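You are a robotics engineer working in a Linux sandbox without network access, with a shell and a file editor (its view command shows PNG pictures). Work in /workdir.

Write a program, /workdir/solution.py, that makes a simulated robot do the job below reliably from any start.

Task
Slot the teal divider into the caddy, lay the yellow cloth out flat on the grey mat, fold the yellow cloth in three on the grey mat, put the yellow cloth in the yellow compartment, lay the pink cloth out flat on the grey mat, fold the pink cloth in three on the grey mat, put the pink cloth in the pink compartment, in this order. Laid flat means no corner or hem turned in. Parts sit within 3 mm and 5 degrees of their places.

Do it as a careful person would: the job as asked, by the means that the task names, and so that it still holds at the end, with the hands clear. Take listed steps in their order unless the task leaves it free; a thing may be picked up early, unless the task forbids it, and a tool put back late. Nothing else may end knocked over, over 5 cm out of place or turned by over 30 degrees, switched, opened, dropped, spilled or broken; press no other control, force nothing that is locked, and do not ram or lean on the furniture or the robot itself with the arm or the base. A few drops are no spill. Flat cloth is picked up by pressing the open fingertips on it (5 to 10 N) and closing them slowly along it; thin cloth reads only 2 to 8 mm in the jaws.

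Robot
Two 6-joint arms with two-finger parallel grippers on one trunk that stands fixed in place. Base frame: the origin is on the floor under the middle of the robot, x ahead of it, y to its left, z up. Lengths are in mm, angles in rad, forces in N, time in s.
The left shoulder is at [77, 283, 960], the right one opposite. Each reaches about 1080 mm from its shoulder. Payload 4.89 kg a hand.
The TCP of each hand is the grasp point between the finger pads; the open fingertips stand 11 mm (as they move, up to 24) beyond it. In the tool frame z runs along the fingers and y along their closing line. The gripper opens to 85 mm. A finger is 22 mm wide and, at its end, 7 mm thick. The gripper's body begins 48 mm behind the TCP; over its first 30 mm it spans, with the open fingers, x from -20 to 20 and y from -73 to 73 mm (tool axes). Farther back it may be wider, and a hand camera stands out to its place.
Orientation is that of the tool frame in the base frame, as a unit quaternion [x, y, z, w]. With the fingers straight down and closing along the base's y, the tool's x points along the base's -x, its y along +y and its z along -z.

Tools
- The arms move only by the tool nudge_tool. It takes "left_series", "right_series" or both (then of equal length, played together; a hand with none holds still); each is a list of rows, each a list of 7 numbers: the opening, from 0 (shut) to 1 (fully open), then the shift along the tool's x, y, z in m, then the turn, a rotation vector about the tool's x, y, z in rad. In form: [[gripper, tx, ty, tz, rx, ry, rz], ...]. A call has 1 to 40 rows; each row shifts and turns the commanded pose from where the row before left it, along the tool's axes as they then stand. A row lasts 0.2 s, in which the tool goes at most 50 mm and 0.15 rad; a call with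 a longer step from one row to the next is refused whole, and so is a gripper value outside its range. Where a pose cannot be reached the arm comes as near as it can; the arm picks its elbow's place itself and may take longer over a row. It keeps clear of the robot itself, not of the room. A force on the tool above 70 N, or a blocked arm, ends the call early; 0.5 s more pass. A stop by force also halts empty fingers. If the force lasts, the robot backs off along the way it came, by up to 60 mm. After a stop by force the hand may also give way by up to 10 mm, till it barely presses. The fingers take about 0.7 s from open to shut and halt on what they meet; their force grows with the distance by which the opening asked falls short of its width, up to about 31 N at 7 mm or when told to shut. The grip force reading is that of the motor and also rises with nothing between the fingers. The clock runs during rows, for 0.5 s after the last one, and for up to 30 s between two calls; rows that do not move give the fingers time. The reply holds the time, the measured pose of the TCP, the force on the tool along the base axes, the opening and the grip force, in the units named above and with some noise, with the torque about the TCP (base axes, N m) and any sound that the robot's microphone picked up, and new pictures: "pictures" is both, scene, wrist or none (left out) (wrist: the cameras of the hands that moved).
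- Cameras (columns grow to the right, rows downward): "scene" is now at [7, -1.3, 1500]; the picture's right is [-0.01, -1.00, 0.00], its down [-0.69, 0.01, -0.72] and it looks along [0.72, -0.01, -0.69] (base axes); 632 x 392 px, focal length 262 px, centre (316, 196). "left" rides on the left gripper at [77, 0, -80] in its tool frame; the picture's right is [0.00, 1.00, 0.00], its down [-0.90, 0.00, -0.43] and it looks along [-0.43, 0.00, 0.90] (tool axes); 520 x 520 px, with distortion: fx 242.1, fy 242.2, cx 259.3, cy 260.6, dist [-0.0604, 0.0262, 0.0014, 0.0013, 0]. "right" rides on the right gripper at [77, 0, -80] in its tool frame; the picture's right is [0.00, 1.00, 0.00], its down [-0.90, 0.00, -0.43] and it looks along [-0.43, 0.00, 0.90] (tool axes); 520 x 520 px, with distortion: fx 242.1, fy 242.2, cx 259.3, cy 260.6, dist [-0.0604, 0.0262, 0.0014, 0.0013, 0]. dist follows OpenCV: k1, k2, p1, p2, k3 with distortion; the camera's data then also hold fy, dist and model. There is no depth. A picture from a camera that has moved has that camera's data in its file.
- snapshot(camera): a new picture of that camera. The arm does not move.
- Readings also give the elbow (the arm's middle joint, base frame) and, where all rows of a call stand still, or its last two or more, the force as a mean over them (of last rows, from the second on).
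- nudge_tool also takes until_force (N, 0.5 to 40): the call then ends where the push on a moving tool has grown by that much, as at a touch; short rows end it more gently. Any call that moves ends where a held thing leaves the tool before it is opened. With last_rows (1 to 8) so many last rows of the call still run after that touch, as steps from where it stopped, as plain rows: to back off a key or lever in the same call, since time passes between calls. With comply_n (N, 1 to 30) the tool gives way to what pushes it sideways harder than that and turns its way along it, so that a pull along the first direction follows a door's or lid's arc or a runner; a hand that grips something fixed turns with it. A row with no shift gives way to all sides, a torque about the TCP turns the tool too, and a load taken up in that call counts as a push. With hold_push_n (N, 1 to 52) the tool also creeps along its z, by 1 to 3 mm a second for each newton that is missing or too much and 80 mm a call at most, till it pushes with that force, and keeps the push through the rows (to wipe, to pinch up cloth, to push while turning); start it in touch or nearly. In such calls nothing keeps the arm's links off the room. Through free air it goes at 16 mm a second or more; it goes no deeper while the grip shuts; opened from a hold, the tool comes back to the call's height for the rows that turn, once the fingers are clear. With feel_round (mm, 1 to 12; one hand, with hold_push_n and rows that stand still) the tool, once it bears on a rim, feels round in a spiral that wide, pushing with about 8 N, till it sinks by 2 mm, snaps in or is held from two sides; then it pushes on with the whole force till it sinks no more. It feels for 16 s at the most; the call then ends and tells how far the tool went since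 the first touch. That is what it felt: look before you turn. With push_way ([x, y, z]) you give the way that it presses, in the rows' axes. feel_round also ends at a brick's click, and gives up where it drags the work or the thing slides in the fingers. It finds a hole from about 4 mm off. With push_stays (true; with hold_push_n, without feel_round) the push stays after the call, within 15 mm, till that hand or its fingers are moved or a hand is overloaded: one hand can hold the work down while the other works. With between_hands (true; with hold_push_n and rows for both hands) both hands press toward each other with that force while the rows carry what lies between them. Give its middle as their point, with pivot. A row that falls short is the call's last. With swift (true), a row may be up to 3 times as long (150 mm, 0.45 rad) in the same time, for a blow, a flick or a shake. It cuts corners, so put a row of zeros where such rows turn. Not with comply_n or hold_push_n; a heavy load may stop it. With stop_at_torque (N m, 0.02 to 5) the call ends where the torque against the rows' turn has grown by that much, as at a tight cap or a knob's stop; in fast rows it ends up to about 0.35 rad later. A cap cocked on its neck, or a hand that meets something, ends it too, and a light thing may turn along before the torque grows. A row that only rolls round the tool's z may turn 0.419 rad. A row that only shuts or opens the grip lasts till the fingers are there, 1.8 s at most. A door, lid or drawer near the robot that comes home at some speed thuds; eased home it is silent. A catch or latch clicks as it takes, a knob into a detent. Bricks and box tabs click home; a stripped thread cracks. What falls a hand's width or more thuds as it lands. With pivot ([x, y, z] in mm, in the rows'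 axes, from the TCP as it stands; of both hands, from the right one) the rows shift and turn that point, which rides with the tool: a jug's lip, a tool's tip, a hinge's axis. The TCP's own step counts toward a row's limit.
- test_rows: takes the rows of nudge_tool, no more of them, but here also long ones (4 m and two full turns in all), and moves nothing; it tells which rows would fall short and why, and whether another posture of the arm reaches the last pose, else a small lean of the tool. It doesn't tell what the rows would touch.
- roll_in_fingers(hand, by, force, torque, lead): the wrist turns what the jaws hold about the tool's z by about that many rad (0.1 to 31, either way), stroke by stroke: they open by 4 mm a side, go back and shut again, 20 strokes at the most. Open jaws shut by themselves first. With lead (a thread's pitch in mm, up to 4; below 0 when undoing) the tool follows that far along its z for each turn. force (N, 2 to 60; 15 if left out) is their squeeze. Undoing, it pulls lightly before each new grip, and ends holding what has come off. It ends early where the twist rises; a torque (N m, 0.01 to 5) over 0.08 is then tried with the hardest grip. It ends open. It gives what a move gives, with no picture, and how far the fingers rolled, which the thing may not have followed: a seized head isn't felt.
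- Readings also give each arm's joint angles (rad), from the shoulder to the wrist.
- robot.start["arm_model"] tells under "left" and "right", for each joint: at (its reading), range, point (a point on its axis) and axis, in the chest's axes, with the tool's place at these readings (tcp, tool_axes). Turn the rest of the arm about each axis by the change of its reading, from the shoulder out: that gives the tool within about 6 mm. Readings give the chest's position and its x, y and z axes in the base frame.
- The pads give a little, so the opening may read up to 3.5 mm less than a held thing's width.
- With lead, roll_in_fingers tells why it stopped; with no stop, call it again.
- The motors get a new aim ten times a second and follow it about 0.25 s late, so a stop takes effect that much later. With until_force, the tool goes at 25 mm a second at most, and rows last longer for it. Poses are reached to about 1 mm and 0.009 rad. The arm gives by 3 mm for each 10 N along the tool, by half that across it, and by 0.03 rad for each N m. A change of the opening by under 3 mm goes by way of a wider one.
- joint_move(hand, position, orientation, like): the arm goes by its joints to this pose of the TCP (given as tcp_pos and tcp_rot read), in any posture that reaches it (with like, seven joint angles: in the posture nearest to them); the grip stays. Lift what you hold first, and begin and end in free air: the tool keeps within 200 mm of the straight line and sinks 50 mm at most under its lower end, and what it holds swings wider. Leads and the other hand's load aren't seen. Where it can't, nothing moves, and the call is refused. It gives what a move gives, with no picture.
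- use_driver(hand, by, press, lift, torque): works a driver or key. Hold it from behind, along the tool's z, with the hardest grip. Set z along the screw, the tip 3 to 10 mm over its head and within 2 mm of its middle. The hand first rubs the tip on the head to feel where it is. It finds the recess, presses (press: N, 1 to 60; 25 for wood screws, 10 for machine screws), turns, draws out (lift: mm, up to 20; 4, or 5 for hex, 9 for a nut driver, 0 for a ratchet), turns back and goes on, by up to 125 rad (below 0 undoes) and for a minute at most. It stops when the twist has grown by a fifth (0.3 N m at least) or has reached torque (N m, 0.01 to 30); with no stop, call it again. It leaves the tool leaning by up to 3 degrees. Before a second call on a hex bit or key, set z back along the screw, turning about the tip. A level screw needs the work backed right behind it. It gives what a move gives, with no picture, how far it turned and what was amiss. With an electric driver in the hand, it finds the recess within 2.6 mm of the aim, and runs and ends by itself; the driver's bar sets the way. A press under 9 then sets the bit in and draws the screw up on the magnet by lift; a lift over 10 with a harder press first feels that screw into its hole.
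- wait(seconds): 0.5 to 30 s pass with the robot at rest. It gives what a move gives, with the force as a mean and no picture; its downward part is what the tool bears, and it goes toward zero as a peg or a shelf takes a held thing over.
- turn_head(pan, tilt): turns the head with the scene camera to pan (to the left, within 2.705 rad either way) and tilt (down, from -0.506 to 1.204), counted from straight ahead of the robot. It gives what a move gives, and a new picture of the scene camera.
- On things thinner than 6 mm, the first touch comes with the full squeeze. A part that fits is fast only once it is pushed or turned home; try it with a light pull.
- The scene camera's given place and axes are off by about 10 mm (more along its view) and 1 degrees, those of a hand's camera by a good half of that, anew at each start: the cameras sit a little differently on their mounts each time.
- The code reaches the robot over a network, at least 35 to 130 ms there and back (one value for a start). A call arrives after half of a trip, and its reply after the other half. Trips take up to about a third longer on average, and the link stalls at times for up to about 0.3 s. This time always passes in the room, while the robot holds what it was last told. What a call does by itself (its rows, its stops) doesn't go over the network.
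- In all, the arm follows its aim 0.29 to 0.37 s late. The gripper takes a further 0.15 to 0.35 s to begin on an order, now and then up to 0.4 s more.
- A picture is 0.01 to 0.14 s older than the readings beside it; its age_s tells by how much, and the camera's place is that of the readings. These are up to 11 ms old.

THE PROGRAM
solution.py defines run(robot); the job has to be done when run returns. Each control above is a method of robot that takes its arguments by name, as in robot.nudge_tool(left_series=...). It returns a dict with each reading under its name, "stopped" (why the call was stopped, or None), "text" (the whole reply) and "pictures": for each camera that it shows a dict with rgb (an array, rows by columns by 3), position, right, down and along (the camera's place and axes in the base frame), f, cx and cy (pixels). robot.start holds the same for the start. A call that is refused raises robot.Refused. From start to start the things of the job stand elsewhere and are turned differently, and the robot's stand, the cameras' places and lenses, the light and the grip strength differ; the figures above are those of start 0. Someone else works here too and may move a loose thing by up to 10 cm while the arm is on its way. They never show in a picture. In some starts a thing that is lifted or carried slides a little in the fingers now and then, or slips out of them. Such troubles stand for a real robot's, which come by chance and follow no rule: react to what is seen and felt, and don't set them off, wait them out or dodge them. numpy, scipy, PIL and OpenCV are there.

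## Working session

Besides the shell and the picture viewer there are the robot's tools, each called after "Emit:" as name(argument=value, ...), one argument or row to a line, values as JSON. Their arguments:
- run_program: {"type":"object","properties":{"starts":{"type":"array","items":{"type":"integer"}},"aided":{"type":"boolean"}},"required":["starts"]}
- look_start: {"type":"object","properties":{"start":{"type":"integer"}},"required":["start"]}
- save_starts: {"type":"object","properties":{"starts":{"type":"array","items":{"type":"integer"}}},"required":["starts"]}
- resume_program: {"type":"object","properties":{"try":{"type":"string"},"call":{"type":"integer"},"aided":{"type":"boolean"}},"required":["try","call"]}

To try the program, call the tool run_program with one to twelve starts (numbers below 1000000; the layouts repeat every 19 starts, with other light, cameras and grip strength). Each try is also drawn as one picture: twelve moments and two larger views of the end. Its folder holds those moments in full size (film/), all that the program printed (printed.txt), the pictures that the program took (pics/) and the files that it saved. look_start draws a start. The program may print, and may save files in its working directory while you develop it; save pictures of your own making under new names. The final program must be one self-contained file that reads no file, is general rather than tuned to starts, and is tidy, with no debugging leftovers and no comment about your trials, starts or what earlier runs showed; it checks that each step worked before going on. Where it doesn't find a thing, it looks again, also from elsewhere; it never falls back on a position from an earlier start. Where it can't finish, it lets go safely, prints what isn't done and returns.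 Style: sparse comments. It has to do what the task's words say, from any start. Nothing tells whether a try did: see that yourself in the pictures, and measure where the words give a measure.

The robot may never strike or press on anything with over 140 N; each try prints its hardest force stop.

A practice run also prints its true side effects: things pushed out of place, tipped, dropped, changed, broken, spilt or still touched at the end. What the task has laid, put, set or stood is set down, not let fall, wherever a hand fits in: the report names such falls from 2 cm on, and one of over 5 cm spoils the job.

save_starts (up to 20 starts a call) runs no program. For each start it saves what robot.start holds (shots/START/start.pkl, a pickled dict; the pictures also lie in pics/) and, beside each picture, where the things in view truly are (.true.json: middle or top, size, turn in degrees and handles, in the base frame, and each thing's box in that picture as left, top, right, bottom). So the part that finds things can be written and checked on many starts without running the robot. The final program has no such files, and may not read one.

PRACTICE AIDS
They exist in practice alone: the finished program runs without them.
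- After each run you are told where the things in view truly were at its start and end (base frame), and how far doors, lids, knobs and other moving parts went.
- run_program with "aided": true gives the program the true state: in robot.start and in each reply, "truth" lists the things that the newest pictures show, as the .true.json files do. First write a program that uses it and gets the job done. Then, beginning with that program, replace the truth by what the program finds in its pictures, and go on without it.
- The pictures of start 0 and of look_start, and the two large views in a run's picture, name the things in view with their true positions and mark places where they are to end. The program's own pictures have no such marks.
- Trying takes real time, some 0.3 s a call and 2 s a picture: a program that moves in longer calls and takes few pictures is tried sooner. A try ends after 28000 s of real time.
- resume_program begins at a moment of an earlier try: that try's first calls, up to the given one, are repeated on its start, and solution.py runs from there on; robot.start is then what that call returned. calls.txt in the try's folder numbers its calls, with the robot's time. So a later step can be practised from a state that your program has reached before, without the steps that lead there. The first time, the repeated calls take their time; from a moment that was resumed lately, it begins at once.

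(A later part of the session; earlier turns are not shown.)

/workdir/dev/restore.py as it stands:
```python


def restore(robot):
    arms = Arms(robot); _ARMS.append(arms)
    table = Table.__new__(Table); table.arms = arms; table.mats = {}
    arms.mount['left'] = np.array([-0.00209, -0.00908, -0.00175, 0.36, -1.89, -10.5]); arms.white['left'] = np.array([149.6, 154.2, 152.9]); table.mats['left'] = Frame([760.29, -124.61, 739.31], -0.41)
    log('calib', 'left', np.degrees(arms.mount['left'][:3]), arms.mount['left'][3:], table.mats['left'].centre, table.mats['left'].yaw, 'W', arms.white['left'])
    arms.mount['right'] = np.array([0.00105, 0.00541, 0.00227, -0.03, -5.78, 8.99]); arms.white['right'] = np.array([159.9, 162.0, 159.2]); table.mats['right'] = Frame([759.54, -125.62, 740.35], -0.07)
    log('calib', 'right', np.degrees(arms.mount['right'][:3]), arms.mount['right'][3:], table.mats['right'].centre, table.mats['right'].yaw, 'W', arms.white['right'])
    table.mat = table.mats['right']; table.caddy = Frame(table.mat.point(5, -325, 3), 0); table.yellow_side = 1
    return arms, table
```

```bash
cd /workdir && ls dev && wc -l dev/p*.py dev/dbg.py && cat build.sh && cat dev/p1_vision.py
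```

```text
base.py
caddies.py
cam.py
caps.py
crop.py
dbg.py
e0.py
e1.py
e10.py
e11.py
e12.py
e13.py
e14.py
e15.py
e16.py
e17.py
e18.py
e19.py
e2.py
e20.py
e21.py
e22.py
e23.py
e24.py
e3.py
e4.py
e5.py
e6.py
e7.py
e8.py
e9.py
kinds.py
lab.py
lg.sh
mock.py
mont.py
off.py
old_p4.py
p1_vision.py
p2_motion.py
p3_021.py
p3_023.py
p3_divider.py
p4_020.py
p4_021.py
p4_023.py
p4_031.py
p4_033.py
p4_cloth.py
resheet.py
restore.py
resume.py
sheets.py
sum.py
t2.py
t3.py
t4.py
t_board.py
t_col.py
t_corner.py
t_edge.py
t_flat.py
t_in.py
t_lean.py
t_pierce.py
tops.py
   406 dev/p1_vision.py
   221 dev/p2_motion.py
   290 dev/p3_021.py
   313 dev/p3_023.py
   410 dev/p3_divider.py
   317 dev/p4_020.py
   419 dev/p4_021.py
   448 dev/p4_023.py
   514 dev/p4_031.py
   535 dev/p4_033.py
   553 dev/p4_cloth.py
    88 dev/dbg.py
  4514 total
#!/bin/bash
cd /workdir; R=""; if [ -n "$2" ]; then python3 dev/resume.py $2; R=dev/restore.py; fi
L=""; grep -q "Lab(" dev/$1.py && L=dev/lab.py
cat dev/p1_vision.py dev/p2_motion.py dev/p3_divider.py dev/p4_cloth.py dev/dbg.py $R $L dev/$1.py > solution.py; python3 -m py_compile solution.py && wc -l solution.py; date
"""Slots the divider into the caddy, then lays out, folds and stores the two cloths."""
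import copy

import cv2
import numpy as np
from scipy import ndimage
from scipy.optimize import least_squares
from scipy.spatial.transform import Rotation as Rot

HANDS = ('left', 'right')
UP = np.array([0.0, 0.0, 1.0])
TABLE_GUESS = 740.0
MAT_SIDE = 328.0
CLOTH = 260.0
BOARD = np.array([298.0, 5.0, 45.0])
CORNERS = ((-1, -1), (-1, 1), (1, 1), (1, -1))


class Failed(Exception):
    pass


class Slipped(Exception):
    pass


def unit(v):
    return np.asarray(v, float) / np.linalg.norm(v)


def heading(deg):
    return np.array([np.cos(np.radians(deg)), np.sin(np.radians(deg)), 0.0])


def bearing(v):
    return float(np.degrees(np.arctan2(v[1], v[0])))


def wrap(deg, period=360.0):
    return (deg + period / 2) % period - period / 2


def at(p, z):
    return np.array([p[0], p[1], z], float)


def left_of(v):
    return np.array([-v[1], v[0], 0.0])


# ---------------------------------------------------------------- pictures

class View:
    """A picture with its camera's pose, corrected by the mount error (turn, shift)."""

    def __init__(self, pic, mount=(0,) * 6, white=(1, 1, 1)):
        self.rgb = np.asarray(pic['rgb'], np.float32) / np.asarray(white, np.float32)
        self.given = Rot.from_matrix(np.array([pic['right'], pic['down'], pic['along']], float).T)
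        self.given_pos = np.array(pic['position'], float)
        self.K = np.array([[pic['f'], 0, pic['cx']], [0, pic.get('fy', pic['f']), pic['cy']], [0, 0, 1.0]])
        self.dist = np.array(pic['dist'], float) if pic.get('dist') is not None else np.zeros(5)
        self.remount(mount)

    def remount(self, mount):
        mount = np.array(mount, float)
        self.R = (self.given * Rot.from_rotvec(mount[:3])).as_matrix()
        self.pos = self.given_pos + self.given.apply(mount[3:])

    def project(self, pts):
        c = (np.asarray(pts, float) - self.pos) @ self.R
        z = np.maximum(c[..., 2], 1e-3)
        x, y = np.clip(c[..., 0] / z, -3, 3), np.clip(c[..., 1] / z, -3, 3)
        k1, k2, p1, p2, k3 = self.dist
        r2 = x * x + y * y
        s = 1 + r2 * (k1 + r2 * (k2 + r2 * k3))
        u = x * s + 2 * p1 * x * y + p2 * (r2 + 2 * x * x)
        v = y * s + p1 * (r2 + 2 * y * y) + 2 * p2 * x * y
        return np.stack([self.K[0, 0] * u + self.K[0, 2], self.K[1, 1] * v + self.K[1, 2]], -1)

    def rays(self, pts):
        return (np.asarray(pts, float) - self.pos) @ self.R

    def hit(self, rays, z):
        d = rays @ self.R.T
        return self.pos + d * ((z - self.pos[2]) / d[:, 2:])

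    def sample(self, pts):
        uv = self.project(pts).astype(np.float32)
        return cv2.remap(self.rgb, uv[..., 0], uv[..., 1], cv2.INTER_LINEAR)


class Plan:
    """A view seen from straight above, true to scale at one height."""

    def __init__(self, view, centre, half, z, res=1.0):
        self.origin, self.res, self.z = np.asarray(centre[:2], float) - half, res, z
        n = (2 * np.broadcast_to(half, 2) / res).astype(int)
        self.grid = self.world(np.stack(np.meshgrid(np.arange(n[0]), np.arange(n[1])), -1))
        self.rgb = view.sample(self.grid)

    def world(self, px):
        xy = self.origin + np.asarray(px, float) * self.res
        return np.concatenate([xy, np.full(xy.shape[:-1] + (1,), self.z)], -1)

    def rectangle(self, mask):
        """Centre, long side, short side and bearing of the long side."""
        c, (a, b), deg = cv2.minAreaRect(cv2.findNonZero(mask.astype(np.uint8)))
        if a < b:
            a, b, deg = b, a, deg + 90
        return self.world(c), (a + 1) * self.res, (b + 1) * self.res, wrap(deg, 180)


def tones(rgb):
    """Log red/green, log blue/green and brightness, relative to the table's white."""
    r, g, b = np.moveaxis(rgb + 0.012, -1, 0)
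    return np.log(r / g), np.log(b / g), rgb.max(-1)


def coloured(rgb, name):
    red, blue, level = tones(rgb)
    if name == 'yellow':
        return (blue < -0.45) & (red < 0.1 - 0.18 * blue) & (red > -0.1) & (level > 0.12)
    if name == 'pink':
        return (red > 0.24) & (blue > 0.08) & (blue < red) & (level > 0.12)
    if name == 'teal':
        return (red < -0.3) & (abs(blue) < 0.21) & (level > 0.12)
    if name == 'mat':
        return (abs(red + 0.13) < 0.09) & (abs(blue - 0.02) < 0.08) & (level > 0.2) & (level < 0.68)
    raise ValueError(name)


def closed(mask, size):
    return cv2.morphologyEx(mask.astype(np.uint8), cv2.MORPH_CLOSE, np.ones(np.broadcast_to(size, 2), np.uint8)) > 0


def blobs(mask, min_area, opening=3):
    mask = cv2.morphologyEx(mask.astype(np.uint8), cv2.MORPH_OPEN, np.ones((opening, opening), np.uint8))
    n, labels, stats, _ = cv2.connectedComponentsWithStats(mask)
    order = sorted(range(1, n), key=lambda i: -stats[i, cv2.CC_STAT_AREA])
    return [labels == i for i in order if stats[i, cv2.CC_STAT_AREA] >= min_area]


def table_white(rgb):
    """The table's colour: the commonest hue among the bright places."""
    px = rgb.reshape(-1, 3)
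    px = px[px.min(1) >= np.percentile(px.min(1), 70)]
    hues = np.stack(tones(px)[:2], -1)
    counts, edges = np.histogramdd(hues, [np.arange(-1.5, 1.5, 0.02)] * 2)
    peak = np.unravel_index(ndimage.gaussian_filter(counts, 1.5).argmax(), counts.shape)
    alike = (abs(hues - edges[0][list(peak)] - 0.01) < 0.2).all(1)
    px = px[alike] if alike.any() else px
    level = px.mean(1)
    return np.maximum(np.median(px[level >= np.percentile(level, 50)], 0), 1.0)


def edge_points(view, a, b, outward, reach, feature, inside, outside, count=60):
    """Points of the edge near the line a-b, where `feature` falls most steeply outward."""
    s = np.arange(-reach - 4, reach + 4.01, 0.25)
    base = np.linspace(a, b, count)
    rgb = view.sample(base[:, None] + s[None, :, None] * outward)
    fall = -ndimage.gaussian_filter1d(feature(rgb), 2.5, axis=1, order=1)
    fall[:, :16] = fall[:, -16:] = 0
    is_in, is_out = inside(rgb), outside(rgb)
    found = []
    for i, k in enumerate(fall.argmax(1)):
        if 16 < k < len(s) - 17 and is_in[i, k - 14] and is_out[i, k + 14]:
            w = np.maximum(fall[i, k - 10:k + 11] - 0.35 * fall[i, k], 0)
            found.append(base[i] + outward * (w @ s[k - 10:k + 11]) / w.sum())
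    return np.array(found).reshape(-1, 3)


class Frame:
    """A level frame on the table: u points roughly ahead, v to its left."""

    def __init__(self, centre, yaw):
        self.centre, self.yaw = np.array(centre, float), float(yaw)
        self.u = heading(yaw)
        self.v = left_of(self.u)
        self.z = self.centre[2]

    def point(self, u, v, z=0.0):
        return self.centre + u * self.u + v * self.v + z * UP

    def local(self, p):
        d = np.asarray(p, float) - self.centre
        return np.stack([d @ self.u, d @ self.v], -1)

    def toward(self, other, t):
        return Frame(self.centre + t * (other.centre - self.centre), self.yaw + t * (other.yaw - self.yaw))


def rough_mat(view):
    plan = Plan(view, (750, 0), np.array([450, 600]), TABLE_GUESS, 3.0)
    rgb = cv2.blur(plan.rgb, (3, 3)) / table_white(plan.rgb)
    best = None
    for blob in blobs(coloured(rgb, 'mat'), 0.5 * (MAT_SIDE / 3) ** 2, 7):
        centre, long, short, yaw = plan.rectangle(blob)
        miss = abs(long - MAT_SIDE) + abs(short - MAT_SIDE)
        if miss < 80 and (best is None or miss < best[0]):
            best = miss, Frame(centre, wrap(yaw, 90))


def mat_edges(view, mat, reach):
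    def bare(rgb):
        red, blue, level = tones(rgb)
        return (level > 0.5) & (abs(red) < 0.12) & (abs(blue) < 0.12)

    edges = []
    for k in range(4):
        out = heading(mat.yaw + 90 * k)
        mid, run = mat.centre + out * MAT_SIDE / 2, left_of(out) * (MAT_SIDE / 2 - 20)
        edges.append(view.rays(edge_points(view, mid - run, mid + run, out, reach,
                                           lambda rgb: -rgb[..., 1], lambda rgb: coloured(rgb, 'mat'), bare)))
    return edges


def fit_mount(views, mat):
    """The camera's mount error and the mat's pose from the mat's edges in several views."""
    x = np.r_[np.zeros(6), mat.centre, mat.yaw, MAT_SIDE]
    start = x.copy()
    spread = np.r_[[0.02] * 3, [8.0] * 3, [50.0] * 4, 4.0]
    for reach in (30, 12, 5):
        edges = [mat_edges(v, Frame(x[6:9], x[9]), reach) for v in views]

        def misfit(x):
            r = [(x - start) / spread]
            for view, sides in zip(views, edges):
                view.remount(x[:6])
                for k, rays in enumerate(sides):
                    r.append(((view.hit(rays, x[8]) - x[6:9]) @ heading(x[9] + 90 * k) - x[10] / 2) / 0.4)
            return np.concatenate(r)

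        fit = least_squares(misfit, x, loss='soft_l1', x_scale=np.r_[[0.005] * 3, [1.0] * 6, 0.3, 1.0])
        x = fit.x
        r = misfit(x)[len(x):] * 0.4
    good = (len(r) > 100 * len(views) and np.median(abs(r)) < 0.6 and abs(x[10] - MAT_SIDE) < 5
            and all(sum(len(sides[k]) for sides in edges) > 50 for k in range(4)))
    return (x[:6], Frame(x[6:9], x[9])) if good else None


def rough_caddy(view, near):
    """The caddy's frame at its floor and the side (+1 left, -1 right) of the yellow compartment."""
    plan = Plan(view, near, np.array([400, 650]), near[2] + 3, 2.5)
    floors = {}
    for name in ('yellow', 'pink'):
        found = [plan.rectangle(b) for b in blobs(closed(coloured(plan.rgb, name), 13), 2000, 5)]
        floors[name] = [r for r in found if 200 < r[1] < 340 and 70 < r[2] < 145]
    for y in floors['yellow']:
        for p in floors['pink']:
            if 100 < np.linalg.norm(y[0] - p[0]) < 165 and abs(wrap(y[3] - p[3], 180)) < 12:
                frame = Frame((y[0] + p[0]) / 2, y[3] + wrap(p[3] - y[3], 180) / 2)
                return frame, np.sign((y[0] - p[0]) @ frame.v)
    return None


def floor_edges(view, caddy, name, side, reach):
    """Points of a compartment floor's inner edge, near end and far end."""
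    channel = 1 if name == 'yellow' else 2
    tests = (lambda rgb: rgb[..., channel], lambda rgb: coloured(rgb, name), lambda rgb: rgb.max(-1) > 0.1)
    inner = edge_points(view, caddy.point(-125, 7 * side), caddy.point(125, 7 * side), -side * caddy.v, reach, *tests)
    return [inner] + [edge_points(view, caddy.point(150 * end, 20 * side), caddy.point(150 * end, 100 * side),
                                  end * caddy.u, reach, *tests, 20) for end in (-1, 1)]


def fit_caddy(view, caddy, yellow_side, least_ends=1):
    """Refines the caddy's frame on the inner edges and the ends of its two coloured floors."""
    for reach in (10, 3):
        lines = [(pts, axis, sign) for name, side in (('yellow', yellow_side), ('pink', -yellow_side))
                 for pts, axis, sign in zip(floor_edges(view, caddy, name, side, reach), (1, 0, 0), (side, -1, 1))
                 if len(pts) >= 8]
        long_edges = sum(axis for _, axis, _ in lines)
        if long_edges < 2 or len(lines) - long_edges < least_ends:
            return None

        def misfit(x):
            frame = Frame(at(x, caddy.z), x[2])
            return np.concatenate([[0.3 * (x[3] - 149), 0.01 * caddy.local(frame.centre)[0]]]
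                                  + [frame.local(pts)[:, axis] * sign - x[3 + axis] for pts, axis, sign in lines])

        fit = least_squares(misfit, np.r_[caddy.centre[:2], caddy.yaw, 149, 8], loss='cauchy', f_scale=0.4)
        caddy = Frame(at(fit.x, caddy.z), fit.x[2])
    log('  fit_caddy', fit.x, np.median(abs(fit.fun)), [len(l[0]) for l in lines])
    return caddy if np.median(abs(fit.fun)) < 0.5 and abs(fit.x[3] - 149) < 6 and abs(fit.x[4] - 8.5) < 2 else None


def rough_board(view, near, z, radius):
    plan = Plan(view, near, radius, z, 1.5)
    for blob in blobs(closed(coloured(plan.rgb, 'teal'), 25), 300, 2):
        centre, long, short, yaw = plan.rectangle(blob)
        if 220 < long < 380 and short < 0.4 * long:
            return Frame(centre, yaw)
    return None


def board_ends(view, centre, along, up):
    """The ends of the board's middle line, taken to lie in the plane given by a point and two axes."""
    s, t = np.meshgrid(np.arange(-260.0, 260), np.arange(-70.0, 70))
    rgb = view.sample(centre + s[..., None] * along + t[..., None] * up)
    for blob in blobs(closed(coloured(rgb, 'teal'), (3, 81)), 6000, 7):
        (s0, t0), (long, short), deg = cv2.minAreaRect(np.c_[s[blob], t[blob]].astype(np.float32))
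        if long < short:
            long, short, deg = short, long, deg + 90
        if abs(long - BOARD[0]) < 30 and short < 85:
            break
    else:
        return None
    cos, sin, _ = heading(wrap(deg, 180))
    centre, along, up = centre + s0 * along + t0 * up, cos * along + sin * up, cos * up - sin * along
    colour = np.median(rgb[blob], 0)
    tests = (lambda px: -np.linalg.norm(px - colour, axis=-1), lambda px: px[..., 1] > 0.1, lambda px: tones(px)[0] > -0.35)
    ends, rims = [], []
    for sign in (-1, 1):
        end, rim = centre + sign * along * long / 2, centre + sign * up * short / 2
        ends.append((edge_points(view, end - 12 * up, end + 12 * up, sign * along, 8, *tests, 12) - centre) @ along)
        rims.append([(edge_points(view, rim + k * 100 * along, rim + k * 136 * along, sign * up, 10, *tests, 12) - centre) @ up
                     for k in (-1, 1)])
    if min(map(len, ends + rims[0] + rims[1])) < 4:
        return None
    s = np.array([np.median(e) for e in ends])
    t = np.array([(np.median(low) + np.median(high)) / 2 for low, high in zip(*rims)])
    t = t.mean() + (t[1] - t[0]) * s / 236
    return centre + s[:, None] * along + t[:, None] * up


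def standing_board(view, board):
    """Refines the frame of the upright board, seen from its side."""
    for _ in range(2):
        ends = board_ends(view, board.centre, board.u, UP)
        if ends is None:
            return None
        a, b = view.hit(view.rays(ends), board.z)
        board = Frame((a + b) / 2, bearing(b - a))
    log('  standing', board.centre, board.yaw, np.linalg.norm(b - a))
    return board if abs(np.linalg.norm(b - a) - BOARD[0]) < 12 else None


def board_top(view, caddy):
    """Heights of the slotted board's upper edge over the caddy's floor, near both ends."""
    tops = [edge_points(view, caddy.point(70 * end, 0, BOARD[2]), caddy.point(125 * end, 0, BOARD[2]), UP, 16,
                        lambda rgb: -tones(rgb)[0], lambda rgb: tones(rgb)[0] < -0.3, lambda rgb: tones(rgb)[0] > -0.3, 20)
            for end in (-1, 1)]
    return np.array([np.median(top[:, 2]) - caddy.z for top in tops]) if min(map(len, tops)) > 4 else None


class Sheet:
    """A cloth's outline seen from above, in the frame of its bounding rectangle."""

    def __init__(self, plan, mask):
        self.plan, self.mask = plan, ndimage.binary_fill_holes(mask)
        centre, long, short, yaw = plan.rectangle(self.mask)
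        self.frame = Frame(centre, wrap(yaw, 90))
        self.size = np.array([long, short] if abs(yaw) < 45 else [short, long])
        self.area = self.mask.sum() * plan.res ** 2
        self.middle = plan.grid[self.mask].mean(0)
        contours, _ = cv2.findContours(self.mask.astype(np.uint8), cv2.RETR_EXTERNAL, cv2.CHAIN_APPROX_NONE)
        self.outline = plan.world(max(contours, key=len)[:, 0])

    def turned(self, yaw):
        """The same outline, with its ends and sides counted along another bearing."""
        sheet = copy.copy(self)
        sheet.frame = Frame(self.frame.centre, yaw)
        sheet.size = np.ptp(sheet.frame.local(self.outline), axis=0)
        return sheet

    def covers(self, pts):
        px = (np.asarray(pts)[..., :2] - self.plan.origin) / self.plan.res
        return ndimage.map_coordinates(self.mask.astype(np.float32), [px[..., 1], px[..., 0]], order=1)

    def corner(self, end, side):
        return self.outline[np.argmax(self.frame.local(self.outline) @ [end, side])]

    def squareness(self, end, side):
        """How well the outline at this corner matches a right angle: 1 for a true, flat corner."""
        s, t = np.meshgrid(np.arange(-12, 45.0), np.arange(-12, 45.0))
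        inside, best = (s > -1) & (t > -1), 0
        for turn in range(-24, 25, 4):
            u = heading(self.frame.yaw + turn)
            seen = self.covers(self.corner(end, side) - s[..., None] * end * u - t[..., None] * side * left_of(u))
            best = max(best, 1 - abs(seen - inside).sum() / inside.sum())
        return best

    def corner_angle(self, end, side):
        """The outline's angle close to the corner, in degrees; a turned-in corner is blunt."""
        ring = np.array([heading(deg) for deg in range(0, 360, 3)])
        return 360 * self.covers(self.corner(end, side) + 14 * ring).mean()

    def sides(self):
        corners = np.array([self.corner(*c) for c in CORNERS])
        return np.linalg.norm(corners - np.roll(corners, 1, 0), axis=1)

    def edge_length(self, end):
        return np.linalg.norm(self.corner(end, 1) - self.corner(end, -1))


def find_sheet(view, name, near, half, z, caddy=None, res=1.0):
    """The largest patch of the cloth's colour near a place, leaving out the caddy."""
    plan = Plan(view, near, half, z, res)
    mask = coloured(cv2.blur(plan.rgb, (2, 2)) if res > 1 else plan.rgb, name)
    if caddy is not None:
        mask &= ~(abs(caddy.local(plan.grid)) < [160, 135]).all(-1)
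    for blob in blobs(closed(mask, 3), 60 ** 2 / res ** 2):
        sheet = Sheet(plan, blob)
        if sheet.size.max() < 1.5 * CLOTH:
            return sheet
    return None
```

```bash
cd /workdir && cat dev/p2_motion.py dev/p3_divider.py
```

```text
# ---------------------------------------------------------------- motion

CAMERA = np.array([77.0, 0.0, -80.0])
SIDE = {'left': 1, 'right': -1}
OTHER = {'left': 'right', 'right': 'left'}


class Pose:
    """TCP position, the bearing the hand's camera faces, the fingertips' lean (degrees) and the opening (mm)."""

    def __init__(self, pos, yaw=0.0, lean=(0, 0, 0), gap=85.0):
        self.pos, self.yaw, self.lean, self.gap = np.array(pos, float), float(yaw), np.array(lean, float), float(gap)

    @property
    def rot(self):
        tip = Rot.from_rotvec(np.radians([self.lean[1], -self.lean[0], 0]))
        return tip * Rot.from_euler('z', self.yaw, degrees=True) * Rot.from_quat([0, 1, 0, 0])

    @staticmethod
    def of(pos, rot, near_yaw, gap):
        z = rot.apply(UP)
        lean = at(z, 0) / max(np.hypot(z[0], z[1]), 1e-9) * np.degrees(np.arccos(np.clip(-z[2], -1, 1)))
        level = Rot.from_rotvec(np.radians([lean[1], -lean[0], 0])).inv() * rot
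        return Pose(pos, near_yaw + wrap(bearing(level.apply([-1, 0, 0])) - near_yaw), lean, gap)

    @property
    def tip(self):
        return self.pos + tip_reach(self.gap) * self.rot.apply(UP)

    def but(self, **changes):
        return Pose(**{**vars(self), **changes})

    def moved(self, shift):
        return self.but(pos=self.pos + shift)

    def opened(self, gap):
        """Another opening, with the fingertips staying at their depth."""
        return self.but(gap=gap).moved((tip_reach(self.gap) - tip_reach(gap)) * self.rot.apply(UP))

    def toward(self, other, t):
        return Pose(**{k: v + (vars(other)[k] - v) * t for k, v in vars(self).items()})


def tip_reach(gap):
    """How far the fingertips stand beyond the TCP at this opening."""
    return float(np.interp(gap, [0, 20, 40, 60, 85], [24.0, 24.0, 22.5, 18.5, 11.0]))


def gripping(pose, gaps):
    """Way points that change the opening row by row; the slight shift keeps each row at its usual length."""
    return [pose.but(gap=gap).moved(0.01 * k * UP) for k, gap in enumerate(gaps)]


def camera_at(place, yaw, tilt=0.0):
    pose = Pose(place, yaw, -tilt * heading(yaw))
    return pose.moved(-pose.rot.apply(CAMERA))


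def camera_on(target, yaw, distance, slope):
    """Looks at the target `slope` degrees from upright, with it in the clear upper half of the picture."""
    sight = np.sin(np.radians(slope)) * heading(yaw) - np.cos(np.radians(slope)) * UP
    return camera_at(target - distance * sight, yaw, 13 - slope)


class Arms:
    def __init__(self, robot):
        self.robot, self.now = robot, dict(robot.start)
        self.aim = {h: Pose((0, 0, 0), gap=85 if self.width(h) > 80 else max(self.width(h) - 8, 0)) for h in HANDS}
        self.aim = {h: self.measured(h) for h in HANDS}
        self.holding = {h: None for h in HANDS}  # the least width at which a hand still holds its load
        self.mount = {c: np.zeros(6) for c in (*HANDS, 'scene')}
        self.white = {c: np.ones(3) for c in (*HANDS, 'scene')}
        chest = np.array(robot.start['chest position'])
        self.shoulder = {h: chest + robot.start['arm_model'][h]['point'][0] for h in HANDS}

    def measured(self, h):
        return Pose.of(self.now[h + '_tcp_pos'], Rot.from_quat(self.now[h + '_tcp_rot']), self.aim[h].yaw, self.aim[h].gap)

    def width(self, h):
        return self.now[h + '_grip_width']

    def force(self, h):
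        return np.array(self.now.get(h + '_mean force') or self.now[h + '_contact_force'], float)

    def look(self, camera):
        pic = self.robot.snapshot(camera=camera)['pictures'][camera]
        return View(pic, self.mount[camera], self.white[camera])

    def wrist(self, h, pose):
        """The places of the last two wrist joints, and the level direction of the arm's plane."""
        z = pose.rot.apply(UP)
        last = pose.pos - 242 * z
        out = last - self.shoulder[h]
        ahead = heading(bearing(out) + SIDE[h] * np.degrees(np.arcsin(min(134 / np.hypot(*out[:2]), 1))))
        return last, last - 100 * unit(np.cross(z, left_of(ahead))), ahead

    def spare_reach(self, h, pose):
        """How much of the upper and lower arm's length is left at this pose."""
        _, joint, ahead = self.wrist(h, pose)
        out = joint - self.shoulder[h]
        return 812 - np.hypot(out @ ahead, out[2])

    def crowded(self, poses):
        """Whether the two hands or wrists would come too close at these poses."""
        links = []
        for h in HANDS:
            last, joint, _ = self.wrist(h, poses[h])
            links.append(np.r_[np.linspace(poses[h].pos, last, 10)[3:], np.linspace(last, joint, 5)])
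        log('  apart', np.linalg.norm(links[0][:, None] - links[1], axis=-1).min())
        return np.linalg.norm(links[0][:, None] - links[1], axis=-1).min() < 114

    def outward(self, h, pos):
        return unit(at(pos - self.shoulder[h], 0))

    def in_reach(self, h, pose, spare=8.0):
        """The pose, leaning outward as far as it takes to reach it."""
        for extra in range(0, 62, 2):
            leaning = pose.but(lean=pose.lean + extra * self.outward(h, pose.pos))
            if self.spare_reach(h, leaning) >= spare:
                break
        return leaning

    def tips_at(self, h, point, yaw, gap=0.0, lean=(0, 0, 0), way=None):
        """The pose with the fingertips at this point, leaning `way` (else outward) as far as the reach asks."""
        way = self.outward(h, point) if way is None else way
        for extra in range(0, 62, 2):
            pose = Pose(point, yaw, lean + extra * way, gap)
            pose = pose.moved(point - pose.tip)
            if self.spare_reach(h, pose) >= 8:
                break
        return pose

    def go(self, step=45.0, turn=0.14, **kw):
        """Plays the way points given as left= and right= together; other arguments go to nudge_tool."""
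        paths = {h: kw.pop(h) for h in HANDS if h in kw}
        paths = {h: p if isinstance(p, list) else [p] for h, p in paths.items()}
        track = {h: [self.aim[h]] for h in paths}
        for i in range(max(map(len, paths.values()))):
            legs = {h: (track[h][-1], p[min(i, len(p) - 1)]) for h, p in paths.items()}
            n = max(max(np.linalg.norm(b.pos - a.pos) / step,
                        np.radians(np.hypot(b.yaw - a.yaw, np.linalg.norm(b.lean - a.lean))) / turn)
                    for a, b in legs.values())
            n = max(int(np.ceil(n - 1e-6)), 1)
            for h, (a, b) in legs.items():
                track[h] += [a.toward(b, (k + 1) / n).but(gap=b.gap) for k in range(n)]
        for first in range(0, len(track[h]) - 1, 40):
            if not self.play({h: t[first:first + 41] for h, t in track.items()}, kw):
                return False
        return True

    def play(self, track, options):
        series = {}
        track = {h: [p.but(gap=0) for p in poses] if self.holding[h] is not None else poses for h, poses in track.items()}
        for h, poses in track.items():
            rots = [p.rot for p in poses]
            series[h + '_series'] = [
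                [float(np.clip(b.gap / 85, 0, 1)), *(ra.inv().apply(b.pos - a.pos) / 1000).tolist(),
                 *(ra.inv() * rb).as_rotvec().tolist()]
                for a, b, ra, rb in zip(poses, poses[1:], rots, rots[1:])]
        self.now = self.robot.nudge_tool(**series, **options)
        arrived = not self.now['stopped']
        for h, poses in track.items():
            pos = np.array(self.now[h + '_tcp_pos'])
            aim = poses[-1]
            if self.now['stopped']:
                fine = [a.toward(b, t / 10).but(gap=b.gap) for a, b in zip(poses, poses[1:]) for t in range(11)]
                aim = min(fine[::-1], key=lambda p: np.linalg.norm(p.pos - pos))
            if 'hold_push_n' in options:
                z = aim.rot.apply(UP)
                aim = aim.moved(z * ((pos - aim.pos) @ z + 0.3 * max(-self.force(h) @ z, 0)))
            self.aim[h] = aim
            real = self.measured(h)
            if (np.linalg.norm(real.pos - aim.pos) > 5 + 0.3 * np.linalg.norm(self.force(h))
                    or (real.rot.inv() * aim.rot).magnitude() > 0.06):
                self.aim[h], arrived = real, False
        if self.now['stopped']:
            log('   stopped:', self.now['stopped'])
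        lost = [h for h in track if self.holding[h] is not None and self.width(h) < self.holding[h]]
        if lost:
            log('   LOST', lost, [self.width(h) for h in lost])
            for h in lost:
                self.holding[h] = None
            raise Slipped
        return arrived

    def travel(self, **targets):
        """A move through free air, tried again where the arm fell behind or was stopped."""
        targets = {h: [self.in_reach(h, p) for p in (path if isinstance(path, list) else [path])]
                   for h, path in targets.items()}
        if self.go(**targets):
            return True
        return self.go(step=25.0, **{h: path[-1] for h, path in targets.items()})

    def settle(self, *hands):
        """Waits in free air and takes the hands' real places as their aims."""
        self.go(**{h: [self.aim[h]] * 2 for h in hands})
        for h in hands:
            self.aim[h] = self.aim[h].but(pos=self.measured(h).pos)

    def set_down(self, poses):
        """Lowers the hands toward these poses till their load touches, then lets go."""
        self.go(**poses, step=10, until_force=3)
        self.holding = {h: None for h in HANDS}
        self.go(**{h: [self.aim[h].but(gap=self.width(h) + 22)] * 4 for h in poses})
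        self.go(**{h: self.aim[h].moved(100 * UP) for h in poses}, step=20)

    def parking(self, h):
        return Pose((480, 440 * SIDE[h], 1050))

    def rise(self, hands, z):
        low = {h: self.in_reach(h, self.aim[h].but(pos=at(self.aim[h].pos, z))) for h in hands if self.aim[h].pos[2] < z - 5}
        if low:
            self.go(**low)

    def park(self, *hands):
        hands = [h for h in hands if np.linalg.norm(self.aim[h].pos - self.parking(h).pos) > 20]
        if hands:
            self.rise(hands, TABLE_GUESS + 120)
            self.travel(**{h: self.parking(h) for h in hands})


# ---------------------------------------------------------------- the table

class Table:
    """What is known of the work place; measuring the mat also calibrates the hand cameras."""

    def __init__(self, arms):
        self.arms = arms
        self.mats = {}
        self.caddy = self.yellow_side = None
        arms.park(*HANDS)
        rough = self.find_mat()
        for h in HANDS:
            rough = self.mats[h] = self.calibrate(h, rough)
            if h == 'left':
                arms.park(h)
        self.mat = self.mats['right']
        self.calibrate_head()

    def head_views(self):
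        for pan, tilt in ((0.0, 0.8), (-0.45, 0.75), (0.45, 0.75), (0.0, 0.55)):
            self.arms.robot.turn_head(pan=pan, tilt=tilt)
            yield self.arms.look('scene')

    def hand_views(self, h, places):
        for x, y in places:
            self.arms.travel(**{h: camera_at((x, y, TABLE_GUESS + 400), 0)})
            yield self.arms.look(h)

    def find_mat(self):
        for views in (self.head_views(), self.hand_views('left', ((600, 100), (600, -100)))):
            for view in views:
                mat = rough_mat(view)
                if mat is not None:
                    return mat
        raise Failed('the grey mat was not found')

    def calibrate(self, h, mat):
        arms, s = self.arms, SIDE[h]
        for attempt in range(3):
            arms.white[h], arms.mount[h] = np.ones(3), np.zeros(6)
            arms.travel(**{h: camera_at(mat.point(-105, 0, 310 + 30 * attempt), 0)})
            views = [arms.look(h)]
            mat = rough_mat(views[0]) or mat
            arms.white[h] = table_white(Plan(views[0], mat.centre, 220, mat.z, 3.0).rgb)
            views[0].rgb /= arms.white[h].astype(np.float32)
            for u, v, z, yaw, tilt in ((0, 40 * s, 280, -80 * s, 0), (-150, 0, 200, 0, -12), (0, -20 * s, 240, 80 * s, 22)):
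                arms.travel(**{h: camera_at(mat.point(u, v, z + 30 * attempt), yaw, tilt)})
                views.append(arms.look(h))
            fit = fit_mount(views, mat)
            if fit is not None:
                arms.mount[h] = fit[0]
                log('calib', h, np.degrees(fit[0][:3]), fit[0][3:], fit[1].centre, fit[1].yaw)
                return fit[1]
        raise Failed(f'the {h} camera could not be calibrated on the mat')

    def calibrate_head(self):
        view = next(self.head_views())
        seen = rough_mat(view)
        if seen is not None:
            self.arms.mount['scene'][:3] = Rot.align_vectors([view.rays(self.mat.centre)], [view.rays(seen.centre)])[0].as_rotvec()

    def left_view(self):
        """A picture of the left camera, placed as the right arm measures the table."""
        view, a, b = self.arms.look('left'), self.mats['left'], self.mats['right']
        turn = Rot.from_euler('z', b.yaw - a.yaw, degrees=True).as_matrix()
        view.R, view.pos = turn @ view.R, b.centre + turn @ (view.pos - a.centre)
        return view

    def search(self, finder, places):
        """The first result of `finder` in pictures of the head, then of the right hand."""
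        self.arms.park(*HANDS)
        for view in self.head_views():
            tint = table_white(Plan(view, self.mat.centre, 260, self.mat.z, 3.0).rgb * self.arms.white['scene'])
            view.rgb *= (self.arms.white['scene'] / tint).astype(np.float32)
            self.arms.white['scene'] = tint
            found = finder(view)
            if found is not None:
                return found
        for view in self.hand_views('right', [self.mat.point(u, v)[:2] for u, v in places]):
            found = finder(view)
            if found is not None:
                return found
        return None

    def find_caddy(self):
        found = self.search(lambda view: rough_caddy(view, self.mat.centre), ((-60, -300), (-60, 0), (80, -200)))
        if found is None:
            raise Failed('the caddy was not found')
        self.caddy, self.yellow_side = found

    def measure_caddy(self):
        """Averages two looks from either side of the slot."""
        fits = []
        for attempt in range(7):
            if self.caddy is None or (attempt == 4 and not fits):
                self.find_caddy()
            place = self.caddy.point(-25, 40 if attempt % 2 else -40, 270 + 30 * (attempt // 2))
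            self.arms.travel(right=camera_at(place, self.caddy.yaw, 12))
            view = self.arms.look('right')
            self.caddy, self.yellow_side = rough_caddy(view, self.mat.centre) or (self.caddy, self.yellow_side)
            fit = fit_caddy(view, self.caddy, self.yellow_side)
            if fit is None:
                continue
            self.caddy = fit
            fits.append(fit)
            if len(fits) > 1 and np.linalg.norm(fit.centre - fits[-2].centre) < 3:
                self.caddy = Frame((fit.centre + fits[-2].centre) / 2, (fit.yaw + fits[-2].yaw) / 2)
< truncated lines 331-347 >
...D = 122  # from the board's middle to a grasp at its end

    def __init__(self, table):
        self.table, self.arms = table, table.arms
        self.z = table.mat.z + self.REST_HEIGHT
        self.hold = None  # the board's middle and turn in the tool's frame
        self.bias = None  # of the left camera along the slot
        self.slide = 0.0
        self.dropped, self.misses = False, 0

    def grasp_pose(self, board):
        """Square to the board and near its middle, leaning only as far as the reach asks."""
        options = []
        outward = self.arms.outward('right', board.centre)
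        along = board.u * np.sign(board.u @ outward)
        across = board.v * np.sign(board.v @ outward)
        for shift in (0, 15, 30):
            for pitch in (0, 10, 20, 30):
                for roll in range(0, 46):
                    yaw = wrap(bearing(-along)) if pitch else wrap(board.yaw + 90, 180) - 90
                    rot = (Rot.from_rotvec(np.radians(roll) * np.cross(-UP, across))
                           * Pose((0, 0, 0), yaw, pitch * along).rot)
                    top = board.centre - shift * along + UP * BOARD[2] / 2
                    pose = Pose.of(top + (12 - 0.25 * roll) * rot.apply(UP), rot, yaw, 50)
                    if self.arms.spare_reach('right', pose) > 3:
                        options.append((3 * roll + 0.3 * pitch + 0.3 * shift, pose))
                        break
        if not options:
            raise Failed('the divider is out of reach')
        return min(options, key=lambda o: o[0])[1]

    def find(self):
        board = self.table.search(lambda view: rough_board(view, self.table.mat.centre, self.z, 520),
                                  ((100, 0), (100, -250), (100, 150), (-100, 0)))
        if board is None:
            raise Failed('the divider was not found')
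        return board

    def pick(self):
        arms = self.arms
        board = self.find()
        for attempt in range(12):
            lying = self.lying(board) if attempt or self.dropped else None
            if lying is not None:
                if self.raise_lying(lying):
                    return
                board = self.find()
                continue
            across = board.v * np.sign(board.v @ arms.outward('right', board.centre))
            arms.travel(right=camera_on(board.centre, bearing(across), 290 + 30 * (attempt % 3), 38))
            view = arms.look('right')
            seen = rough_board(view, board.centre, self.z, 320)
            if seen is None:
                board = self.find()
                continue
            exact = standing_board(view, seen)
            board = exact or seen
            if exact is None and attempt < 2:
                continue
            grasp = self.grasp_pose(board)
            back = -grasp.rot.apply(UP)
            arms.travel(right=[grasp.moved(110 * back), grasp.moved(45 * back)])
            if not self.still_standing(board) or not arms.go(right=grasp, step=8, until_force=6):
                arms.go(right=arms.aim['right'].moved(100 * back))
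                continue
            arms.go(right=gripping(grasp, (35, 22, 14, 8, 0, 0)))
            log('closed', arms.width('right'), arms.force('right'), arms.now['right_ft_torque'])
            if not 2 < arms.width('right') < 8:
                arms.go(right=[grasp, grasp.moved(100 * back)])
                continue
            arms.holding['right'] = 1.5
            arms.go(right=grasp.moved(20 * back), step=8)
            arms.go(right=grasp.moved(60 * back + (1 - back[2]) * 60 * UP), step=25)
            upright = Rot.from_euler('z', board.yaw, degrees=True)
            tipped = Rot.align_vectors([grasp.rot.apply([0, 1, 0]), board.u],
                                       [board.v * np.sign(board.v @ grasp.rot.apply([0, 1, 0])), board.u])[0] * upright
            centre = board.centre + (UP - tipped.apply(UP)) * BOARD[2] / 2
            self.hold = grasp.rot.inv().apply(centre - grasp.pos) * [1, 0, 1], grasp.rot.inv() * tipped
            return
        raise Failed('the divider could not be picked up')

    def still_standing(self, board):
        top = np.array([board.point(u, 0, BOARD[2] / 2) for u in np.linspace(-50, 50, 21)])
        near = np.stack([top + v * board.v for v in np.linspace(-5, 5, 11)])
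        return coloured(self.arms.look('right').sample(near), 'teal').any(0).mean() > 0.7

    def lying(self, board):
        """The board's frame if it lies flat, judged from above."""
        arms, centre = self.arms, at(board.centre, self.table.mat.z + 5)
        arms.travel(right=camera_on(centre, bearing(arms.outward('right', centre)), 330, 18))
        plan = Plan(arms.look('right'), centre, 260, centre[2])
        picture(plan, 'board')
        for blob in blobs(closed(coloured(plan.rgb, 'teal'), 9), 6000):
            centre, long, short, yaw = plan.rectangle(blob)
            log('lying?', centre, long, short, yaw)
            if abs(long - BOARD[0]) < 35 and 33 < short < 65:
                return Frame(centre, yaw)
        return None

    def flat_grasps(self, board):
        """Grasps across the lying board, the best first: (hand, pose, whether it suits a handover)."""
        options = []
        for h in HANDS:
            for u in (-self.END, -60, 0, 60, self.END):
                at_end = h == 'left' and abs(u) == self.END
                yaw = bearing(-u * board.u) if at_end else wrap(board.yaw, 180)
                point = at(board.point(u, 0), self.table.mat.z - 2)
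                way = board.u * np.sign(board.u @ self.arms.outward(h, point))
                pose = self.arms.tips_at(h, point, yaw, 66, way=way)
                lean = np.linalg.norm(pose.lean)
                if lean < 55 and abs(yaw) < 150:
                    options.append((lean + abs(yaw) / 60 - abs(u) / 60 - 5 * at_end, h, pose, at_end and lean == 0))
        return [option[1:] for option in sorted(options, key=lambda o: o[0])]

    def raise_lying(self, board):
        """Takes the board across its width and hands it over, or first lays it on the mat within the left hand's reach."""
        arms, mat = self.arms, self.table.mat
        grasps = self.flat_grasps(board)
        if not grasps:
            raise Failed('the lying divider is out of reach')
        h, pose, direct = grasps[self.misses % len(grasps)]
        log('flat grasp', h, pose.pos, pose.yaw, pose.lean)
        arms.park(OTHER[h])
        arms.travel(**{h: [pose.moved(130 * UP), pose.moved(50 * UP)]})
        arms.settle(h)
        arms.go(**{h: pose.moved(-6 * UP)}, step=8, until_force=4)
        down = arms.aim[h]
        arms.go(**{h: [down.opened(g).moved(UP) for g in (66, 58, 52, 46)] + [down.opened(46).but(gap=0).moved(UP)] * 3})
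        log('flat closed', arms.width(h), arms.measured(h).pos[2] + 21.5 - 43 - mat.z, arms.force(h))
        if not 36 < arms.width(h) < 50:
            arms.go(**{h: [down.moved(3 * UP)] * 3 + [down.moved(70 * UP)]})
            self.misses += 1
            return False
        arms.holding[h], self.misses = 30.0, 0
        arms.go(**{h: arms.aim[h].moved(75 * UP)}, step=15)
        if direct and self.hand_over():
            return True
        on_mat = pose.moved(at(mat.centre - board.centre, 0))
        arms.go(**{h: on_mat.moved(80 * UP)}, step=25, turn=0.08)
        arms.set_down({h: on_mat.moved(-8 * UP)})
        return False

    def hand_over(self):
        """The left hand tips the board, and the right hand takes it by its upper edge."""
        arms, mat = self.arms, self.table.mat
        centre = mat.point(20, 0, 140)
        offer = Pose(centre - self.END * mat.u, mat.yaw, -45 * mat.v)
        offer = offer.moved(-18 * offer.rot.apply(UP))
        grasp = Pose(centre, mat.yaw, 45 * mat.v, 66)
        back = -grasp.rot.apply(UP)
        grasp = grasp.moved(11 * back)
        if not arms.go(left=[offer.but(lean=0 * UP), offer], step=25, turn=0.08):
            return False
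        arms.travel(right=[grasp.moved(150 * back), grasp.moved(60 * back)])
        if arms.go(right=grasp, step=8, until_force=4):
            arms.go(right=gripping(grasp, (50, 35, 22, 14, 8, 0, 0)))
        log('handed', arms.width('right'), arms.width('left'), arms.force('right'))
        if not 2 < arms.width('right') < 20:
            arms.go(right=[arms.aim['right'].but(gap=66)] * 3 + [grasp.moved(150 * back)])
            arms.park('right')
            return False
        arms.holding = {'left': None, 'right': 1.5}
        offer = offer.but(gap=75)
        arms.go(left=[offer] * 3 + [offer.moved(-120 * offer.rot.apply(UP))], step=20)
        arms.park('left')
        self.hold = np.array([0, 0, 11.0]), Pose(centre).rot.inv()
        return True

    def tool_for(self, near, far, slide=0.0):
        """The hand's pose that puts the held board's lower corners at (aside, height over the caddy's floor)."""
        caddy, (offset, turn) = self.table.caddy, self.hold
        aside, rise = np.subtract(far, near) / BOARD[0]
        board = Rot.from_euler('ZY', [np.radians(caddy.yaw) + aside, -np.arcsin(rise)])
        centre = caddy.point(slide, *np.add(near, far) / 2) + board.apply(UP) * BOARD[2] / 2
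        rot = board * Rot.from_euler('z', np.pi * (turn.apply([1, 0, 0])[0] > 0)) * turn.inv()
        return Pose.of(centre - rot.apply(offset), rot, caddy.yaw, 0)

    def hover(self):
        """Brings the board next to the slot and makes sure that the caddy is still there."""
        for attempt in range(3):
            self.arms.travel(right=self.tool_for((25, self.RIM + 55), (25, self.RIM + 55)))
            if attempt == 2 or self.table.caddy_unmoved():
                return
            self.table.measure_caddy()

    def side_views(self):
        caddy = self.table.caddy
        for attempt in range(3):
            stand = camera_on(caddy.point(0, 0, self.RIM + 15), caddy.yaw - 90, 320 + 30 * attempt, 55 - 5 * attempt)
            if np.linalg.norm(self.arms.aim['left'].pos - stand.pos) > 20:
                self.arms.travel(left=stand)
            yield self.table.left_view()

    def seen_board(self, centre):
        """The middle and the slope of the board over the slot, judged against the caddy by the left camera."""
        caddy = self.table.caddy
        for view in self.side_views():
            ends = board_ends(view, centre, caddy.u, UP)
            floor = floor_edges(view, caddy, 'yellow' if self.table.yellow_side > 0 else 'pink', 1, 8)[1:]
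            if self.bias is None and min(map(len, floor)) > 4:
                self.bias = np.mean([np.median(caddy.local(pts)[:, 0]) for pts in floor]) * caddy.u
            if ends is not None and self.bias is not None:
                log('seen', ends.mean(0) - centre, self.bias, ends[1, 2] - ends[0, 2], np.linalg.norm(ends[1] - ends[0]))
                return ends.mean(0) - self.bias, np.arcsin((ends[1, 2] - ends[0, 2]) / BOARD[0])
        raise Failed('the held divider could not be seen')

    def measure_hold(self):
        """Updates how the board sits in the fingers; returns the heights of its near and far lower corner."""
        tool, (offset, turn) = self.arms.measured('right'), self.hold
        centre, slope = self.seen_board(tool.pos + tool.rot.apply(offset))
        along = (tool.rot * turn).apply([1, 0, 0])
        slipped = slope - np.arcsin(along[2] * np.sign(along @ self.table.caddy.u))
        turn = tool.rot.inv() * Rot.from_rotvec(-slipped * self.table.caddy.v) * tool.rot * turn
        self.hold = tool.rot.inv().apply(centre - tool.pos) * [1, 0, 1], turn
        return centre[2] - self.table.caddy.z - BOARD[2] / 2 + np.array([-0.5, 0.5]) * slope * BOARD[0]

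    def sweep(self, width):
        """Places (aside, height) for a lower corner that feels from side to side for its slot as it sinks."""
        t = np.linspace(0, 1, 39)
        aside = width * np.sin(6 * np.pi * t) * np.interp(t, [0, 0.1, 0.75, 1], [0.6, 1, 1, 0.3])
        return np.c_[aside, self.RIM + np.interp(t, [0, 0.75, 1], [1.5, -3.5, -8])]

    def enter(self, width):
        """Feels the far end into its ribs, then the near end while the far one bears against the caddy's wall."""
        arms, rim = self.arms, self.RIM
        self.bias, self.slide = None, 3.0
        for near, far in ((45, 45), (20, 10)):
            arms.go(right=self.tool_for((0, rim + near), (0, rim + far), -3), step=15)
            arms.settle('right')
            self.measure_hold()
        arms.go(right=[self.tool_for((0, rim + 10), far, -3) for far in self.sweep(width)])
        heights = self.measure_hold()
        log('far', heights - rim, arms.force('right'), arms.now['right_ft_torque'])
        for width in (3.0, 4.0, 5.0):
            if heights[1] > rim - 3.5:
                return False
            arms.go(right=self.tool_for((0, rim + 6), (0, rim - 8), self.slide), step=2)
            log('wall', arms.force('right'), arms.now['right_ft_torque'])
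            slides = self.slide + np.linspace(0, 1.5, 39)
            arms.go(right=[self.tool_for(near, (0, rim - 8), slide) for near, slide in zip(self.sweep(width), slides)])
            self.slide = slides[-1]
            heights = self.measure_hold()
            log('near', heights - rim, arms.force('right'), arms.now['right_ft_torque'])
            if heights.max() < rim - 3.5:
                return True
        return False

    def press_home(self):
        """Presses the board down, and lets go if it then stands level on the caddy's floor."""
        arms = self.arms
        arms.go(right=[self.tool_for((0, z), (0, z), self.slide - 1) for z in (14, -6)], step=4, until_force=6)
        level = arms.aim['right']
        arms.go(right=[level] * 6, hold_push_n=12)
        log('down', arms.measured('right').pos - self.tool_for((0, 0), (0, 0)).pos, arms.force('right'), arms.now['right_ft_torque'])
        arms.go(right=level)
        if not self.seated():
            return False
        arms.holding['right'] = None
        arms.go(right=level.but(gap=30))
        arms.go(right=level.but(gap=30).moved(80 * UP))
        return True

    def seated(self):
        for view in self.side_views():
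            tops = board_top(view, self.table.caddy)
            log('seated?', tops)
            if tops is not None:
                return abs(tops - BOARD[2] - 1).max() < 6
        return False

    def slot_in(self):
        arms = self.arms
        self.table.measure_caddy()
        for attempt in range(7):
            try:
                if arms.holding['right'] is None:
                    self.pick()
                self.hover()
                if self.enter(3.0 + 0.7 * min(attempt, 3)) and self.press_home() and self.seated():
                    log('seated', True)
                    return
                arms.go(right=arms.aim['right'].moved(45 * UP), step=12)
            except Slipped:
                self.dropped = True
        raise Failed('the divider did not go into its slot')
```

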